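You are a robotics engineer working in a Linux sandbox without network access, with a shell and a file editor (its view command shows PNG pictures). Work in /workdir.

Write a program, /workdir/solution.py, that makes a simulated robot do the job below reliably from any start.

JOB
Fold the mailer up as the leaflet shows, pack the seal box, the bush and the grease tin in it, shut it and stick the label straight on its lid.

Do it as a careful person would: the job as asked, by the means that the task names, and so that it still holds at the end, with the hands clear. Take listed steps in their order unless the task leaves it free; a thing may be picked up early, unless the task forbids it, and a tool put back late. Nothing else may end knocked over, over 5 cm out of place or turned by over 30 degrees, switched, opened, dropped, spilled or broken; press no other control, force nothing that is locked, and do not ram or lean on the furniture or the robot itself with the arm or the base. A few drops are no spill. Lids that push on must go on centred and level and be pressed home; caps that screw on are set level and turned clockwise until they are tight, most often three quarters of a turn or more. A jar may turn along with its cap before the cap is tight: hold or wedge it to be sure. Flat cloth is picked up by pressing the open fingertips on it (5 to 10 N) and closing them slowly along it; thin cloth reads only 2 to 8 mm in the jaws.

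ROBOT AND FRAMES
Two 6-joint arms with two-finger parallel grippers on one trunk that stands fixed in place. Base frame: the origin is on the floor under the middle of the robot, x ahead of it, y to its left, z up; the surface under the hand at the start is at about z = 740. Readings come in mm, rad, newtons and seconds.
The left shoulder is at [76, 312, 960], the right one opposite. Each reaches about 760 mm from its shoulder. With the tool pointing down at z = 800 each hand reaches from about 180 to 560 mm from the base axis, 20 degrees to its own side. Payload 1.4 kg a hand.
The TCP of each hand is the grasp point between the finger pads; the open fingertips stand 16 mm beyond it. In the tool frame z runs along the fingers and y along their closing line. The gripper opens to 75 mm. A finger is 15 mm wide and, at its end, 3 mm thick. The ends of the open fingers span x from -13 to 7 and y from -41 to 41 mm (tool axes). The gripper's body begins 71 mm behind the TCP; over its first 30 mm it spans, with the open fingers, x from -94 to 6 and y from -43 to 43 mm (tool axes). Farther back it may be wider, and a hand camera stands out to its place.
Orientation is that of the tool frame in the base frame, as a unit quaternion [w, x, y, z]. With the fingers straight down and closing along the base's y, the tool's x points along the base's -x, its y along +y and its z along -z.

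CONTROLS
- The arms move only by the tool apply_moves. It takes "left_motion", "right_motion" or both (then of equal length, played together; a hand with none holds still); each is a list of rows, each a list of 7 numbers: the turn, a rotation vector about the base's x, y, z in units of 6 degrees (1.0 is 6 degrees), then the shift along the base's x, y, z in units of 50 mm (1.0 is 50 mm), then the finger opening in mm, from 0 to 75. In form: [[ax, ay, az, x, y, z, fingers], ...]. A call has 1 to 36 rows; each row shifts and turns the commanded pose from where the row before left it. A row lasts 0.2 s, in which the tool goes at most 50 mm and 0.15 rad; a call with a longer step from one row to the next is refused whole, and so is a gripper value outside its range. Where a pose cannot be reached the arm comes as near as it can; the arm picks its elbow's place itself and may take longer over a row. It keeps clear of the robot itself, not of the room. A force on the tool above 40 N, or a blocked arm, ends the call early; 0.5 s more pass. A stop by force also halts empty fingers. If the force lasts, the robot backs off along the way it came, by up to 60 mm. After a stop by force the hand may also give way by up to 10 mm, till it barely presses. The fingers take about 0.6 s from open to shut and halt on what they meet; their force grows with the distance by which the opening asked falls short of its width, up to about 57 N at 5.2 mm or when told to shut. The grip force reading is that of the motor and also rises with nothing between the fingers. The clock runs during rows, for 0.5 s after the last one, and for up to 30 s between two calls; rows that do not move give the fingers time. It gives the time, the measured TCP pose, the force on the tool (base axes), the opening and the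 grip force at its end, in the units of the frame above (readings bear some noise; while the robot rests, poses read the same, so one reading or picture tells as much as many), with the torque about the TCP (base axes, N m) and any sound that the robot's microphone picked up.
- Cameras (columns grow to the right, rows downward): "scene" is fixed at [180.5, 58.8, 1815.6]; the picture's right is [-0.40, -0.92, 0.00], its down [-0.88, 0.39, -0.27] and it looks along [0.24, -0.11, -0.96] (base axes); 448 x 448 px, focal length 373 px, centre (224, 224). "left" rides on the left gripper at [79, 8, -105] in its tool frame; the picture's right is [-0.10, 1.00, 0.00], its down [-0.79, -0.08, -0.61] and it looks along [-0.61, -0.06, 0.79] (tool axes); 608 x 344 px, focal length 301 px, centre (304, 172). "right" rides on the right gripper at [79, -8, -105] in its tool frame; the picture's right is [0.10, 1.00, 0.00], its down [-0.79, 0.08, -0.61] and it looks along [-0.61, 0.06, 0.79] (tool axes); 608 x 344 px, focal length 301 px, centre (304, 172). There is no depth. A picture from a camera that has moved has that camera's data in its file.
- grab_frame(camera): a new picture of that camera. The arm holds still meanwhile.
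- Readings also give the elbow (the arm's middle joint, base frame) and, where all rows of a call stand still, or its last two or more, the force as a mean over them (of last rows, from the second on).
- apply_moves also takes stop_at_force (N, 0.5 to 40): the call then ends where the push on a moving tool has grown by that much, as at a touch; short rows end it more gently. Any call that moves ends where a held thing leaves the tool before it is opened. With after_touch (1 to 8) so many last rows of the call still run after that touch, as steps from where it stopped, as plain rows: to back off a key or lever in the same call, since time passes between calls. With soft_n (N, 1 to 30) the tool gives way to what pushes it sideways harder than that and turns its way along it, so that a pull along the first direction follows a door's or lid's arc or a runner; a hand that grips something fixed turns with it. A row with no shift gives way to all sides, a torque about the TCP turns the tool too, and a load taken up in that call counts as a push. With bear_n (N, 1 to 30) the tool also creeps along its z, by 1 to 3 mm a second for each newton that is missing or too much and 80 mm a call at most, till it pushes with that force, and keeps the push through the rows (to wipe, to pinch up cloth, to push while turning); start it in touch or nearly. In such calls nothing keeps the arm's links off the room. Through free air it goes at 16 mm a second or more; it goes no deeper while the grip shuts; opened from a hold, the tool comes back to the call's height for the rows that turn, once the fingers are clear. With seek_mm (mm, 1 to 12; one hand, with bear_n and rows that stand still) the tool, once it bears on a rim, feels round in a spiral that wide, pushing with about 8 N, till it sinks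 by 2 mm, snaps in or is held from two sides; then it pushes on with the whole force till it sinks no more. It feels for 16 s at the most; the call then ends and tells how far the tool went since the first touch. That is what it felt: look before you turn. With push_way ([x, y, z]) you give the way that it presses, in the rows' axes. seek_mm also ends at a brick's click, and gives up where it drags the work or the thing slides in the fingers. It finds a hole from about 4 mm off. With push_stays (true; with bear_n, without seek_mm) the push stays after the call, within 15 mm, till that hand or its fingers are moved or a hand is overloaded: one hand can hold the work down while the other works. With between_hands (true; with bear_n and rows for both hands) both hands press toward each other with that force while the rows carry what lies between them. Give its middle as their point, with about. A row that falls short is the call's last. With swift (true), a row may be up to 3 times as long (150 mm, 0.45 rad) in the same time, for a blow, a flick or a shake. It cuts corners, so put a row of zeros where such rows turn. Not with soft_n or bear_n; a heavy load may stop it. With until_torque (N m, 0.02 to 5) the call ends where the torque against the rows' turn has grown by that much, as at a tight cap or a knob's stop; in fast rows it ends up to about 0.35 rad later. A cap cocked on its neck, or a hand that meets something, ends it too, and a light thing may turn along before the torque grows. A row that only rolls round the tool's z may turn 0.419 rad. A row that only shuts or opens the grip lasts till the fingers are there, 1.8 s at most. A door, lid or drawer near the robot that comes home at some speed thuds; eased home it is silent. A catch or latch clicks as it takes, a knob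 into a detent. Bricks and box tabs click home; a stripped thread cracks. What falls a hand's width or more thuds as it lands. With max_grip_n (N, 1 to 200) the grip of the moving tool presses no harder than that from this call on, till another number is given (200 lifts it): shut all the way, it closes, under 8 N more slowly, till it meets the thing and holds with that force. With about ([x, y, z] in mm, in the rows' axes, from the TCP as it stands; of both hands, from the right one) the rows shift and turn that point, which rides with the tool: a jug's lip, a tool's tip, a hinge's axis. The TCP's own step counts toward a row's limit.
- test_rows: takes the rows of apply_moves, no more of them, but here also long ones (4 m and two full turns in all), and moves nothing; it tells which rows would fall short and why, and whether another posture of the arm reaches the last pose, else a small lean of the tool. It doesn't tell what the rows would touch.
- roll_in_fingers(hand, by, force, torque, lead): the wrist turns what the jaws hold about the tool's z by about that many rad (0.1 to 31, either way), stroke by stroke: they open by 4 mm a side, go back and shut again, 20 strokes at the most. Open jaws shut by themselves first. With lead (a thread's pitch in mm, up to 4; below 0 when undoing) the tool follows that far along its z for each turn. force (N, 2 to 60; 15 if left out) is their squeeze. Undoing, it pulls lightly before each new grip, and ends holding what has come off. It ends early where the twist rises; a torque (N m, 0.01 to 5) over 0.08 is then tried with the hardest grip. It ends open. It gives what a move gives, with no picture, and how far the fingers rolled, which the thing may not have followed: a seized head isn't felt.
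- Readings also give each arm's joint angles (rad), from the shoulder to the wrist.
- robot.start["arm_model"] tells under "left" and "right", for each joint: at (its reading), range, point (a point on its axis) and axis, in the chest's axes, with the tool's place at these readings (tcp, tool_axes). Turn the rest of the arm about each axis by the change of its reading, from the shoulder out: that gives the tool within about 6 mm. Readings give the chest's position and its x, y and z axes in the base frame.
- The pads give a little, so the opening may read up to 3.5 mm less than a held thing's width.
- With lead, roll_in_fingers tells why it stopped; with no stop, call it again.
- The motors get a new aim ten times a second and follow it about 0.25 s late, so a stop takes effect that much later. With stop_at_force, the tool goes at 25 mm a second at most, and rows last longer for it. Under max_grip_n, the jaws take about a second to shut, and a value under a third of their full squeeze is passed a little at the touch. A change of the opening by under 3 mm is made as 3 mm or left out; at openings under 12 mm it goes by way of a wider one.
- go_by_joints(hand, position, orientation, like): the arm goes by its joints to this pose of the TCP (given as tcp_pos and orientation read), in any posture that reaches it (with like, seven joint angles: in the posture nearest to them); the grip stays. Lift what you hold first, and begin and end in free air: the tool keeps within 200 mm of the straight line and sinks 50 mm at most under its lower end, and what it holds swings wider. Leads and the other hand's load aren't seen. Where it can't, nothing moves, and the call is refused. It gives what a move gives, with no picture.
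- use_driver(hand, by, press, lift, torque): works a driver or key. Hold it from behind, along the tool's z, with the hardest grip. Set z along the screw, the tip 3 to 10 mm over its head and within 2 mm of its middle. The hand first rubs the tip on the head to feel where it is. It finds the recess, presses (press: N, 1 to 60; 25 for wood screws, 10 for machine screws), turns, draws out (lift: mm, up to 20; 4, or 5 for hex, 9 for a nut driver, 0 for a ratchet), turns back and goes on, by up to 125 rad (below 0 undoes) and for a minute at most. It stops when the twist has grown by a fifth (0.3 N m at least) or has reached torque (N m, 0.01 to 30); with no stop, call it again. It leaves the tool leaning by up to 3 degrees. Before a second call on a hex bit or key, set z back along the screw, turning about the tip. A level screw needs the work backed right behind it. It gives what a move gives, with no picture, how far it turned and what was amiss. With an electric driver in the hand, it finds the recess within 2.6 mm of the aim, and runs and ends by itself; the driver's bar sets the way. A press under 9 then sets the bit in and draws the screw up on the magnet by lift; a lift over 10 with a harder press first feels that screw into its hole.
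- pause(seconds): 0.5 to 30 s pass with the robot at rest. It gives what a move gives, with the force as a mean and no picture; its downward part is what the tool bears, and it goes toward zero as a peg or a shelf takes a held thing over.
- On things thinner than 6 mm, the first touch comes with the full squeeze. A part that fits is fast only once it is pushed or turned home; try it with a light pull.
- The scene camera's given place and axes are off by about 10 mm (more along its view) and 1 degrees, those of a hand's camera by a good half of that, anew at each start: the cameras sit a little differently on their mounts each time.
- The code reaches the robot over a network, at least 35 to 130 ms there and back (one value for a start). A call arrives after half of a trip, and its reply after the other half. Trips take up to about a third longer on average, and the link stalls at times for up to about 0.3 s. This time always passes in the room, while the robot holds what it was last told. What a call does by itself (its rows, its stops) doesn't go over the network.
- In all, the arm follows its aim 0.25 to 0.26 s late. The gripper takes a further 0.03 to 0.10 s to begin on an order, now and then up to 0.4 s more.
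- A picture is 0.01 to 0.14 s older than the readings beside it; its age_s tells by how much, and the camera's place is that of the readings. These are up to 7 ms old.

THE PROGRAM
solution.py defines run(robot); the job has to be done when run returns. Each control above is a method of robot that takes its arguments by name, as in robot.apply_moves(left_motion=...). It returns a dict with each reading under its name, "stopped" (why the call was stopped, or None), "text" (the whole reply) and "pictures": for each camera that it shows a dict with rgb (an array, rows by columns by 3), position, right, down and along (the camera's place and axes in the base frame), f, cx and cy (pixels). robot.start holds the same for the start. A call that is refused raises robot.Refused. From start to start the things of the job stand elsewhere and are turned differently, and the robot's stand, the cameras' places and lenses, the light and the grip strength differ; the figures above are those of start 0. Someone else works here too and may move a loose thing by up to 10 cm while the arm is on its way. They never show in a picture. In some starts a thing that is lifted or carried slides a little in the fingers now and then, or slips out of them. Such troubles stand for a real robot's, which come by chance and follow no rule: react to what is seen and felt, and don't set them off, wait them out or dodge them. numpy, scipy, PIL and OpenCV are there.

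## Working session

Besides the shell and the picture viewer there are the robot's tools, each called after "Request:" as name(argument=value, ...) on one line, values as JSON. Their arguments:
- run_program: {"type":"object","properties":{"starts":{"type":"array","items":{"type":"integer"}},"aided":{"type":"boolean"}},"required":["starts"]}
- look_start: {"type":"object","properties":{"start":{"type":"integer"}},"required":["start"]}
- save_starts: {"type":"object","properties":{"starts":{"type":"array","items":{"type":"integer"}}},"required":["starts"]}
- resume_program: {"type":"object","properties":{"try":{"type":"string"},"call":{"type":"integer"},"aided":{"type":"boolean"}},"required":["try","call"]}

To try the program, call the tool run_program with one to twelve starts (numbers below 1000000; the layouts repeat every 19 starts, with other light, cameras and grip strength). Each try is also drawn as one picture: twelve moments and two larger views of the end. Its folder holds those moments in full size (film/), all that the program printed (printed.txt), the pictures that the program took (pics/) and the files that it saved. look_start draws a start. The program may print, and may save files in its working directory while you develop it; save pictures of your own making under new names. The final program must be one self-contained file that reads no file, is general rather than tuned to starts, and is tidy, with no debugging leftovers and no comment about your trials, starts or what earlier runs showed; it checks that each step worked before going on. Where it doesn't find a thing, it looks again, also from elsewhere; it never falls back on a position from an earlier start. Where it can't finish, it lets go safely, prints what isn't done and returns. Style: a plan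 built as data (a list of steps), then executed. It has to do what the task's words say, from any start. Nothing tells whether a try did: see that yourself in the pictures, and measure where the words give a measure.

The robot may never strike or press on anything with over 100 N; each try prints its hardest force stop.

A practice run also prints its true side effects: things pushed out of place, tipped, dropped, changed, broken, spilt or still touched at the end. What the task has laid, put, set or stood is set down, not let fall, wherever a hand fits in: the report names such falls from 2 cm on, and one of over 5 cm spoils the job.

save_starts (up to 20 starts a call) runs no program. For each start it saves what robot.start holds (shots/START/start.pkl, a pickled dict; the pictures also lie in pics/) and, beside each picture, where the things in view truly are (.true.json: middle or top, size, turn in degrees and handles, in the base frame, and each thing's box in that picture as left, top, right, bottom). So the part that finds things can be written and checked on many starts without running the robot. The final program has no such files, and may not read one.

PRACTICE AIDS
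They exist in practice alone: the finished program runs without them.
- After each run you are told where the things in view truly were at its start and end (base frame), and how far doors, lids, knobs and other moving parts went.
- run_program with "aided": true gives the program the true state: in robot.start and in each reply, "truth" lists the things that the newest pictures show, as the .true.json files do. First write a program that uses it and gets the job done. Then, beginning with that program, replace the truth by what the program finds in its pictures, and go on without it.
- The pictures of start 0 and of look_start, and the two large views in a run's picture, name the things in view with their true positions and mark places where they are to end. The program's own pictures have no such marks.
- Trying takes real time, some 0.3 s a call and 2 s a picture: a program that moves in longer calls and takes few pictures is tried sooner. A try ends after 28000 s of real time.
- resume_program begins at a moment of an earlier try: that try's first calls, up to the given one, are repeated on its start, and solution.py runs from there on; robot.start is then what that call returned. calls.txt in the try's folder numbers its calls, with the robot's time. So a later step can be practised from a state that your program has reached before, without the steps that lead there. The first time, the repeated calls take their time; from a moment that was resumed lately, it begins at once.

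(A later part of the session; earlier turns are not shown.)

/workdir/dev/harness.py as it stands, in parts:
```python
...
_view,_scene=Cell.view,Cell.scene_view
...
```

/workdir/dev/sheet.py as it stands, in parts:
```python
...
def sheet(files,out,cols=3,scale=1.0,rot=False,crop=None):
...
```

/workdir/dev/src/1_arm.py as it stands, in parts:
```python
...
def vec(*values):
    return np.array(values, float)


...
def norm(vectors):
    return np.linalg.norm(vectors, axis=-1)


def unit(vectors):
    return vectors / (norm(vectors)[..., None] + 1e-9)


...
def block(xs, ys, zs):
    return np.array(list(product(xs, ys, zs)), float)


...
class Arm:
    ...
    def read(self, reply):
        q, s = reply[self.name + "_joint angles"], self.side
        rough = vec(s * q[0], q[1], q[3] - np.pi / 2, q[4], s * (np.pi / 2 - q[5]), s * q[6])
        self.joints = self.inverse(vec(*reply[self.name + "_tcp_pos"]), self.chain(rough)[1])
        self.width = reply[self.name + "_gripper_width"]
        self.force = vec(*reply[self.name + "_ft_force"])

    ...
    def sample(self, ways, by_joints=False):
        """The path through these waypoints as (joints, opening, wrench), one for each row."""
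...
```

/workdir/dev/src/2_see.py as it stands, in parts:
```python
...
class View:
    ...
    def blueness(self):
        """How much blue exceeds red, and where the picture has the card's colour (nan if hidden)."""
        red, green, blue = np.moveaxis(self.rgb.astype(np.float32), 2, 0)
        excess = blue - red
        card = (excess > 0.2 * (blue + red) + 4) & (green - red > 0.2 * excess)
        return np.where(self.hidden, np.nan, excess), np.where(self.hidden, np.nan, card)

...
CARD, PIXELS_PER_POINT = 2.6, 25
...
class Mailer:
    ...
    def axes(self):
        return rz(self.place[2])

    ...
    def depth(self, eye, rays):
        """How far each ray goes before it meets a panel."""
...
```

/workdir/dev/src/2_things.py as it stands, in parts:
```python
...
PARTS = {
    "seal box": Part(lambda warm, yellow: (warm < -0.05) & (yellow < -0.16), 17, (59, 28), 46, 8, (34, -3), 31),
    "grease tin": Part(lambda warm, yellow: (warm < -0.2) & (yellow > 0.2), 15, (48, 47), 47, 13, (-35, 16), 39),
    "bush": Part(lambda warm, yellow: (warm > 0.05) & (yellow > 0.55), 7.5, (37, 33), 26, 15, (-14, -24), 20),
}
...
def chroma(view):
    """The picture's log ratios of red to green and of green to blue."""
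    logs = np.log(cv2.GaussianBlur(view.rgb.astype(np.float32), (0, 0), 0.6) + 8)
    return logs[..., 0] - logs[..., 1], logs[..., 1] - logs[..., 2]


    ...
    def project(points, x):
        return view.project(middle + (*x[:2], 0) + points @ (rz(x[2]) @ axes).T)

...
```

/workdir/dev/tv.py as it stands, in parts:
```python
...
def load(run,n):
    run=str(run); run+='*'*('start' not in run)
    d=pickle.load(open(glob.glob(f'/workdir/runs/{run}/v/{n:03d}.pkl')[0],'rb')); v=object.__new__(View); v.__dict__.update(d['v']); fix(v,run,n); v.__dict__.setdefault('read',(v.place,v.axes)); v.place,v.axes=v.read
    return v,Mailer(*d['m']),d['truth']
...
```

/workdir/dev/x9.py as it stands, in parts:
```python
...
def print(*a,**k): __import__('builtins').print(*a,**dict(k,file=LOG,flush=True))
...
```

```bash
cd /workdir; sed -n 331,366p dev/src/2_see.py; sed -n 76,82p dev/src/2_things.py; cat dev/src/7_label.py; grep -n "pack" runs/074_start16/log.txt runs/074_start17/log.txt runs/074_start0/log.txt runs/074_start10/log.txt runs/074_start1/log.txt | cut -c1-100; cat dev/tv.py | head -20
```

```text
def likeness(mailer, guess, views, only=slice(None)):
    return support(mailer, views, 2, only) @ (1, -0.65) + cover(mailer, views) / PIXELS_PER_POINT - surprise(mailer, guess)


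def scan_crease(mailer, guess, views, crease, low, high):
    """Tries a crease over its range and keeps the angle that the views bear out best."""
    only = np.isin(BORDER_PANEL, carried_by(crease))
    trials = [mailer.changed(folds={crease: angle}) for angle in np.arange(low, high + 1, 2.0)]
    return max(trials, key=lambda trial: likeness(trial, guess, views, only))


def settle(guess, views, ranges):
    """Fits a guess at the mailer to the views. Returns its likeness, the mailer and the views with their new poses.

    The creases named in `ranges` may be anywhere within them, and other bent ones may have sprung back a little.
    """
    views, fast = [copy(view) for view in views], {name: a for side in guess.walled for name, a in rolled_in(side).items()}
    bent = {name: (min(a, 0.75 * a) - 6, max(a, 0.75 * a) + 6) for name, a in guess.folds.items() if abs(a) > 3}
    ranges = {name: ranges.get(name) or bent[name] for name in PANELS
              if name in {**bent, **ranges} and name not in fast and not name.endswith("top")}
    guess = guess.changed(folds=fast)
    mailer = refine(climb(guess, views, ranges), views, list(ranges), (6, 3))
    for name, limits in ranges.items():
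        mailer = scan_crease(mailer, guess, views, name, *limits)
    mailer = refine(mailer, views, list(ranges), (4, 3))
    mailer = mailer.changed(folds={name: np.clip(mailer.folds[name], *limits) for name, limits in ranges.items()})
    return likeness(mailer, guess, views), mailer, views


def track(guesses, views, ranges):
    """The mailer as the views show it, and the share of its edges that they bear out."""
    _, mailer, views = max((settle(guess, views, ranges) for guess in guesses), key=lambda entry: entry[0])
    found, sought = support(mailer, views)
    return mailer, found / max(sought, 100)


            if misfit < 0.33 and np.nansum(around) > 0.4 * np.isfinite(around).sum() + 1:
                found.append((norm(sight) ** 2 / -sight[2] * (0.15 + misfit), vec(*middle, heading)))
    return min(found, key=lambda entry: entry[0])[1] if found else None


def spot_label(views):
    """Where the views best show a white label on a dark feeder amid bare wood: x, y and turn; None if nowhere."""


# ---------------------------------------------------------------- the label

LABEL_GOAL, LID_HEIGHT, LABEL_PINCH, LABEL_DROOP = vec(20, 0, 0), 60, 32, 8


def label_way(place, grasp, height, grip=0, pace=12):
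    """The pose that pinches the near end of a label at this place and height; `grasp` is turn, flip and pitch."""
    turn, flip, pitch = grasp
    axes = rz(turn) @ attitude(90 - 90 * flip, 0, pitch * flip)
    return Side(Mailer(place), RIGHT).way((0, -LABEL_PINCH, height), axes, grip, pace=pace)


def label_goal(mailer):
    return vec(*(mailer.origin + mailer.axes @ LABEL_GOAL)[:2], mailer.place[2])


def flattest(cell, place, height, turn, flip, points=np.zeros((0, 3))):
    """The grasp of a label at this place with the flattest pitch that the arm has room for, after its merit."""
    options = []
    for pitch in range(79, 54, -3):
        way = label_way(place, (turn, flip, pitch), height, 26)
        ways = way, withdrawn(way, 22), raised(withdrawn(way, 22), 45)
        lack = max(0, 10 - min(*map(cell.arms[RIGHT].room, ways), hand_gap(way, points) + 3))
        options.append((pitch - 5 * lack, (turn, flip, pitch)))
        if not lack:
            break
    return max(options)


def label_grasp(cell):
    """The grasp that suits both the feeder and the lid best."""
    feeder, options = feeder_points(cell.label, -19), []
    for turn, flip in product(np.arange(-52.5, 53, 7.5), (1, -1)):
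        merit, grasp = flattest(cell, cell.label, FEEDER_HEIGHT, turn, flip, feeder)
        if merit > 20:
            on_lid = max(flattest(cell, goal, LID_HEIGHT, turn, flip)[0] - cost
                         for goal, cost in (((440, -40, -95), 0), ((470, -60, -75), 10)))
            options.append((min(merit + 8, on_lid) + 0.1 * on_lid - 0.15 * abs(turn), grasp))
    if not options:
        raise Trouble("the label is out of reach")
    return max(options)[1]


def look_at_label(cell):
    """Finds the label's place on the feeder anew, from as steeply above as the arm allows."""
    middle = vec(*cell.label[:2], TABLE + FEEDER_HEIGHT)
    hovers = [Way(middle + axes @ (22, 0, -85), axes, 75)
              for lean in (-10, 0, 15, 30) for heading in (180, 140) for axes in [attitude(heading, lean)]]
    for hover in [way for way in hovers if cell.arms[RIGHT].room(way) > 10][:3]:
        travel(cell, RIGHT, hover)
        view = cell.view(RIGHT)
        place = spot_label([view])
        if place is not None:
            off, share = fit_label(view, vec(*place[:2], middle[2]), rz(place[2]))
            if share > 0.6:
                return place + off
    raise Trouble("the label is not on its feeder")


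def take_label(cell):
    """Pinches the end of the label that stands out over the feeder, and peels it off. Returns the grasp."""
    cell.park(LEFT)
    cell.label = look_at_label(cell)
    grasp = label_grasp(cell)
    pinch = label_way(cell.label, grasp, FEEDER_HEIGHT, 26)
    travel(cell, RIGHT, raised(withdrawn(pinch, 22), 45))
    cell.move({RIGHT: [withdrawn(pinch, 24)]}, free=True)
    cell.move({RIGHT: [withdrawn(pinch, 22), pinch]}, still=1)
    cell.move({RIGHT: [pinch._replace(grip=0)]}, still=5, grip_force=20)
    lifted = raised(pinch._replace(tip=pinch.tip + 10 * pinch.axes[:, 2] * (1, 1, 0), grip=0), 35, 6)
    cell.move({RIGHT: [lifted, raised(lifted, 25, 10)]})
    return grasp


def label_presser(frame, u, v, grip, force=7):
    """The left hand's pose that presses on the label at this point from its middle."""
    return frame.way((-LABEL_GOAL[0] - u, v, LID_HEIGHT + 2), attitude(0, 30), grip, force=-UP * force)


def sight_label(cell, goal, grasp):
    """The place to aim at for the held label to come down on its goal, as the left hand's camera sees both."""
    turn, flip, pitch = grasp
    view, mailer = cell.look_closely(LEFT)
    tip = cell.arms[RIGHT].pose()[0]
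    axes = rz(goal[2] + turn) @ rx(pitch - 90) @ rz(-turn) @ rx(-LABEL_DROOP)
    off, share = fit_label(view, tip + LABEL_PINCH * axes[:, 1], axes)
    if share < 0.35:
        cell.held_label = None
        raise Trouble("the label is not in the fingers")
    skew = wrap(np.degrees(np.arctan2(axes[1, 0], axes[0, 0])) - goal[2])
    return label_goal(mailer) - off - (0, 0, skew)


def lay_label(cell, grasp, sight=sight_label):
    """Lays the held label on the lid, far end first, and draws the finger out while the other hand holds it down."""
    frame, goal = cell.side(LEFT), label_goal(cell.mailer)
    length = LABEL_SIZE[0] / 2 + LABEL_PINCH
    touch = length * sind(90 - grasp[2] + LABEL_DROOP)

    def lowered(height):
        way = label_way(goal, grasp, LID_HEIGHT + height, pace=5)
        shortening = length - np.sqrt(length ** 2 - min(height, touch) ** 2)
        return way._replace(tip=way.tip + shortening * unit(way.axes[:, 2] * (1, 1, 0)))

    travel(cell, RIGHT, lowered(touch + 45)._replace(pace=30))
    cell.move({RIGHT: [lowered(touch + 18)]}, free=True)
    travel(cell, LEFT, frame.way((32, 36, LID_HEIGHT + 112), attitude(0, 25), 0))
    goal = sight(cell, goal, grasp)
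    cell.move({RIGHT: [lowered(touch + 16)]}, free=True, still=1)
    cell.move({RIGHT: [lowered(height) for height in (touch + 14, touch, touch * 0.7, touch * 0.4, 5)]})
    cell.move({LEFT: landing(label_presser(frame, 0, 22, 24), 35)})
    held, cell.held_label = cell.arms[RIGHT].goal, None
    loose = held._replace(tip=held.tip - 8 * grasp[1] * held.axes[:, 1], grip=16)
    clear = withdrawn(loose, 22)._replace(pace=4)
    cell.move({RIGHT: [loose] * 3 + [clear, raised(clear, 45)]}, grip_force=200)
    let_go(cell, LEFT)


def smooth_label(cell):
    """Presses the label on all over, from its middle outward."""
    frame = cell.side(LEFT)
    travel(cell, LEFT, raised(label_presser(frame, 0, 0, 22), 50))
    for v, grip in ((0, 22), (0, 68)):
        cell.move({LEFT: [way for u in (0, -25, 25) for press in [label_presser(frame, u, v, grip)]
                          for way in landing(press, 14)[::2] + [press, press, raised(press, 0), raised(press, 14)]]})
    let_go(cell, LEFT)


def stick_label(cell):
    cell.held_label = cell.held_label or take_label(cell)
    merit, grasp = flattest(cell, label_goal(cell.mailer), LID_HEIGHT, *cell.held_label[:2])
    if merit < 20:
        raise Trouble("the lid is out of the label's reach")
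    lay_label(cell, grasp)
    for side in LEFT, RIGHT:
        travel(cell, side, parked(side))
    smooth_label(cell)


def sketch_label(cell):
    lay_label(cell, (*label_grasp(cell)[:2], 64), lambda cell, goal, grasp: goal)


def labelled(cell):
    """Whether the label is seen lying straight on the lid."""
    cell.park(RIGHT)
    travel(cell, LEFT, cell.side(LEFT).way((0, 0, LID_HEIGHT + 90), attitude(0, 15), 75))
    view, mailer = cell.look_closely(LEFT)
    goal = label_goal(mailer)
    off, share = fit_label(view, vec(*goal[:2], TABLE + LID_HEIGHT), mailer.axes)
    return share > 0.5 and norm(off[:2]) < 15 and abs(off[2]) < 6
runs/074_start16/log.txt:75:== call 484 t=1004 pack the seal box ok
runs/074_start16/log.txt:79:== call 507 t=1054 pack the grease tin ok
runs/074_start16/log.txt:83:== call 538 t=1114 pack the bush ok
runs/074_start17/log.txt:73:== call 556 t=1154 pack the seal box ok
runs/074_start17/log.txt:77:== call 579 t=1204 pack the grease tin ok
runs/074_start17/log.txt:81:== call 618 t=1278 pack the bush ok
runs/074_start0/log.txt:63:   raised in ['play:983', 'move:958', 'travel:1685', 'packed:1796']
runs/074_start0/log.txt:64:pack the seal box: stopped in row 19 (left hand): the force on the tool p
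runs/074_start0/log.txt:67:== call 492 t=1005 pack the seal box ok
runs/074_start0/log.txt:72:== call 526 t=1072 pack the grease tin ok
runs/074_start0/log.txt:76:== call 556 t=1129 pack the bush FAILED
runs/074_start0/log.txt:80:== call 585 t=1187 pack the bush ok
runs/074_start10/log.txt:73:== call 533 t=1133 pack the seal box FAILED
runs/074_start10/log.txt:75:   raised in ['move_aside:1760', 'move_aside:2449', 'pack:1785', 'attemp
runs/074_start10/log.txt:76:pack the seal box: there is no room to take the seal box
runs/074_start10/log.txt:78:== call 542 t=1140 pack the seal box FAILED
runs/074_start10/log.txt:80:   raised in ['move_aside:1760', 'move_aside:2449', 'pack:1785', 'attemp
runs/074_start10/log.txt:81:pack the seal box: there is no room to take the seal box
runs/074_start10/log.txt:83:== call 550 t=1178 pack the seal box FAILED
runs/074_start10/log.txt:85:   raised in ['move_aside:1760', 'move_aside:2449', 'pack:1785', 'attemp
runs/074_start10/log.txt:86:pack the seal box: there is no room to take the seal box
runs/074_start10/log.txt:88:== call 558 t=1191 pack the seal box FAILED
runs/074_start10/log.txt:90:Stopped: four tries to pack the seal box have failed. Not done: pack the
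runs/074_start1/log.txt:77:== call 549 t=1146 pack the seal box ok
runs/074_start1/log.txt:81:== call 572 t=1198 pack the grease tin ok
runs/074_start1/log.txt:86:== call 604 t=1262 pack the bush ok
"""tv.py run n1,n2 [ranges] : offline tracker test on recorded views; draws model edges"""
exec(open('/workdir/dev/L.py').read())
def fix(v,run,n):
    if v.rgb is None: v.rgb=cv2.imread(glob.glob(f'/workdir/runs/{run}/v/{n:03d}_*.png')[0])[...,::-1].copy(); v.hidden=np.unpackbits(v.hidden).reshape(v.rgb.shape[:2])>0
def load(run,n):
    run=str(run); run+='*'*('start' not in run)
    d=pickle.load(open(glob.glob(f'/workdir/runs/{run}/v/{n:03d}.pkl')[0],'rb')); v=object.__new__(View); v.__dict__.update(d['v']); fix(v,run,n); v.__dict__.setdefault('read',(v.place,v.axes)); v.place,v.axes=v.read
    return v,Mailer(*d['m']),d['truth']
def draw(m,v,k=2):
    im=cv2.resize(v.rgb,None,fx=k,fy=k,interpolation=cv2.INTER_CUBIC); n,f,p,a=m.edges(v); found,drop=find_edges(*v.blueness,p,a,2)
    for q,d in zip(p,drop):
        if np.isfinite(d): cv2.circle(im,tuple(int(x) for x in (q+.5)*k),1,(0,255,0) if d>.55 else (255,0,0),-1)
    return im[::-1,::-1].copy()
def short(n): return ''.join(w[0] for w in n.split())
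def report(m,T):
    t=T.get('mailer'); return (m.place-(*t['centre'][:2],t['yaw']) if t else m.place),{short(k):(round(a),round(T.get('mailer '+k,{}).get('now',-99))) for k,a in m.folds.items() if abs(a)>3 or abs(T.get('mailer '+k,{}).get('now',0))>3}
if __name__=='__main__' and len(sys.argv)>2:
    L=[load(sys.argv[1],int(n)) for n in sys.argv[2].split(',')]; V=[l[0] for l in L]; T={}
    for l in L: T.update(l[2])
    t=time.time(); m,sh=track(L[0][1],V,eval(sys.argv[3]) if len(sys.argv)>3 else {},(30,30,10)); print(*report(m,T),round(sh,2),round(time.time()-t,1),[(v.place-v.read[0],turn_of(v.axes@v.read[1].T)) for v in V]); sheet([draw(m,v) for v in V],1)
```

```bash
cd /workdir; ls runs/074_start16/v | awk -F_ '$1>524 && $1<540' | grep png | tr '\n' ' '; echo; ls runs/074_start1/v | awk -F_ '$1>590 && $1<605' | grep png | tr '\n' ' '; cat dev/L.py | head -20
```

```text
525_right.png 526_left.png 527_scene.png 530_left.png 532_left.png 534_left.png 536_left.png 538_left.png 
591_right.png 592_left.png 593_scene.png 596_left.png 598_left.png 600_left.png 602_left.png 604_left.png import glob,pickle,json,time,sys
for f in sorted(glob.glob('/workdir/dev/src/*.py')): exec(compile(open(f).read(),f,'exec'))
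np.set_printoptions(precision=1,suppress=True,linewidth=200)
def start(i): return pickle.load(open(f'/workdir/shots/{i}/start.pkl','rb'))
def truth(i):
    tr={}
    for c in('left','right','scene'):
        for t in json.load(open(f'/workdir/shots/{i}/pics/000_{c}.true.json'))['things']: tr[t['name']]=t
    return tr
def sheet(T,cols,out='/workdir/tmp/a.png',scale=1):
    T=[cv2.resize(t,None,fx=scale,fy=scale,interpolation=cv2.INTER_AREA if scale<1 else cv2.INTER_CUBIC) for t in T]
    h=max(t.shape[0] for t in T); w=max(t.shape[1] for t in T); S=np.zeros((h*-(-len(T)//cols),w*min(cols,len(T)),3),'u1')
    for k,t in enumerate(T): S[h*(k//cols):,w*(k%cols):][:t.shape[0],:t.shape[1]]=t
    cv2.imwrite(out,S[...,::-1])
```

```bash
cd /workdir; cat > dev/pk.py <<'EOF'
import sys; A=sys.argv[1:]; sys.argv=sys.argv[:1]
exec(open('/workdir/dev/tv.py').read())
def looks(run):
    for f in sorted(glob.glob(f'/workdir/runs/{run}/v/*_scene.png')):
        n=int(f.split('/')[-1][:3]); 
        try: V=[load(run,k) for k in(n-5,n-4,n-2,n-1)]
        except IndexError: continue
        _,m,T=load(run,n)
        if len(m.walled)==2 and m.folds['right lid wing']<50: yield n,[v[0] for v in V],m,T
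def contents(m,v,height):
    pts=block(np.arange(-78,79,2),np.arange(-48,49,2),(height,))@m.axes.T+m.origin
    seen=m.depth(v.place,unit(pts-v.place))>norm(pts-v.place)
    px=v.project(pts); ok=seen&(sample(v.hidden.astype(float),px,0)==0)
    return px,ok
S=[]
for run in A:
    for n,V,m,T in looks(run):
        ins=[k[0] for k in PARTS if k in T and norm(vec(*T[k]['centre'][:2])-T['mailer']['centre'][:2])<70] if 'mailer' in T else '?'
        out=[]
        for k,p in PARTS.items():
            r=[]
            for v in V:
                px,ok=contents(m,v,p.height+CARD); w,y=chroma(v)
                mask=p.colour(w,y)&(v.blueness[1]==0) if k!='seal box' else (abs(w)<.2)&(abs(y)<.25)&(v.rgb.min(2)>60)
                r.append(int(4*np.nansum(sample(mask.astype(float),px[ok],0))))
            out.append(r)
        print(run[-7:],n,''.join(ins).ljust(3),out,[int(contents(m,v,18)[1].mean()*100) for v in V])
    S+=[v.rgb[::-1,::-1] for v in V]
sheet(S[:8],4,scale=.5)
EOF
python3 dev/pk.py 074_start16 074_start1 074_start0 074_start10 074_start17
```

```text
start16 461     [[364, 4, 0, 0], [0, 0, 0, 0], [0, 0, 0, 0]] [79, 76, 72, 72]
start16 481 s   [[2308, 2388, 1296, 2376], [0, 0, 0, 0], [0, 0, 0, 0]] [77, 78, 70, 72]
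start16 504 sg  [[3020, 2904, 1972, 2300], [1016, 664, 960, 364], [0, 0, 0, 0]] [79, 74, 73, 70]
start16 527 sgb [[2848, 2664, 2052, 2364], [1092, 636, 1032, 256], [780, 48, 772, 0]] [84, 70, 77, 68]
_start1 524     [[232, 340, 28, 0], [0, 0, 0, 0], [0, 0, 0, 0]] [85, 74, 77, 68]
_start1 544 s   [[2080, 3304, 1144, 3272], [0, 0, 0, 0], [0, 0, 0, 0]] [78, 78, 73, 73]
_start1 569 sg  [[2352, 3320, 1520, 2856], [1088, 1172, 1000, 712], [0, 0, 0, 0]] [77, 77, 72, 74]
_start1 593 sgb [[2276, 3144, 1760, 3560], [1304, 1308, 1208, 760], [764, 120, 632, 0]] [84, 68, 71, 69]
_start1 617 sgb [[1800, 3036, 708, 3196], [1320, 1308, 1100, 1196], [580, 108, 432, 64]] [76, 81, 61, 72]
_start1 628 sgb [[2272, 2604, 1568, 1480], [960, 1072, 992, 284], [360, 0, 620, 0]] [83, 76, 78, 37]
_start1 639 sgb [[1800, 2644, 1296, 2628], [1028, 1204, 896, 860], [604, 96, 452, 0]] [83, 84, 73, 73]
_start1 650 sgb [[1820, 2652, 1260, 2540], [1052, 1212, 952, 836], [580, 136, 416, 0]] [83, 84, 73, 74]
_start0 448     [[460, 60, 0, 0], [0, 0, 0, 0], [0, 0, 0, 0]] [79, 75, 74, 69]
_start0 479 s   [[2192, 2160, 1080, 2052], [0, 0, 0, 0], [0, 0, 0, 0]] [78, 75, 72, 70]
_start0 489 s   [[2204, 2140, 1112, 2036], [0, 0, 0, 0], [0, 0, 0, 0]] [78, 75, 72, 70]
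_start0 523 sg  [[2512, 2576, 1568, 2200], [736, 668, 572, 468], [0, 0, 0, 0]] [77, 76, 72, 72]
_start0 543 sg  [[2716, 2576, 1620, 2068], [780, 672, 420, 376], [0, 0, 0, 0]] [78, 75, 72, 72]
_start0 576 sgb [[2776, 2564, 1724, 2044], [812, 700, 612, 384], [540, 528, 448, 284]] [76, 75, 72, 70]
_start0 599 sgb [[3052, 2396, 2220, 2408], [864, 488, 648, 104], [388, 376, 540, 128]] [77, 65, 81, 63]
start10 509     [[24, 264, 152, 4], [0, 0, 0, 0], [0, 0, 0, 0]] [81, 74, 69, 73]
start10 526     [[32, 128, 100, 0], [0, 0, 0, 0], [0, 0, 0, 0]] [76, 75, 70, 72]
start10 541     [[4444, 3236, 1252, 1272], [0, 0, 0, 0], [0, 0, 0, 0]] [77, 75, 70, 72]
start10 550     [[48, 440, 72, 40], [0, 0, 0, 0], [0, 0, 0, 0]] [76, 75, 72, 72]
start10 558     [[64, 416, 80, 32], [0, 0, 0, 0], [0, 0, 0, 0]] [76, 76, 70, 72]
start17 533     [[352, 224, 0, 0], [0, 0, 0, 0], [0, 0, 0, 0]] [78, 77, 73, 70]
start17 553 s   [[2724, 2324, 1496, 2144], [0, 0, 0, 0], [0, 0, 0, 0]] [74, 77, 72, 72]
start17 576 sg  [[3316, 2760, 2072, 2220], [1156, 464, 1120, 480], [0, 0, 0, 0]] [75, 76, 72, 72]
start17 599 sgb [[3172, 2620, 2128, 2140], [1204, 492, 1204, 400], [688, 500, 612, 208]] [76, 75, 73, 70]
start17 631 sgb [[3324, 2604, 2444, 2160], [1336, 428, 1272, 164], [824, 248, 716, 84]] [85, 62, 81, 64]
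```

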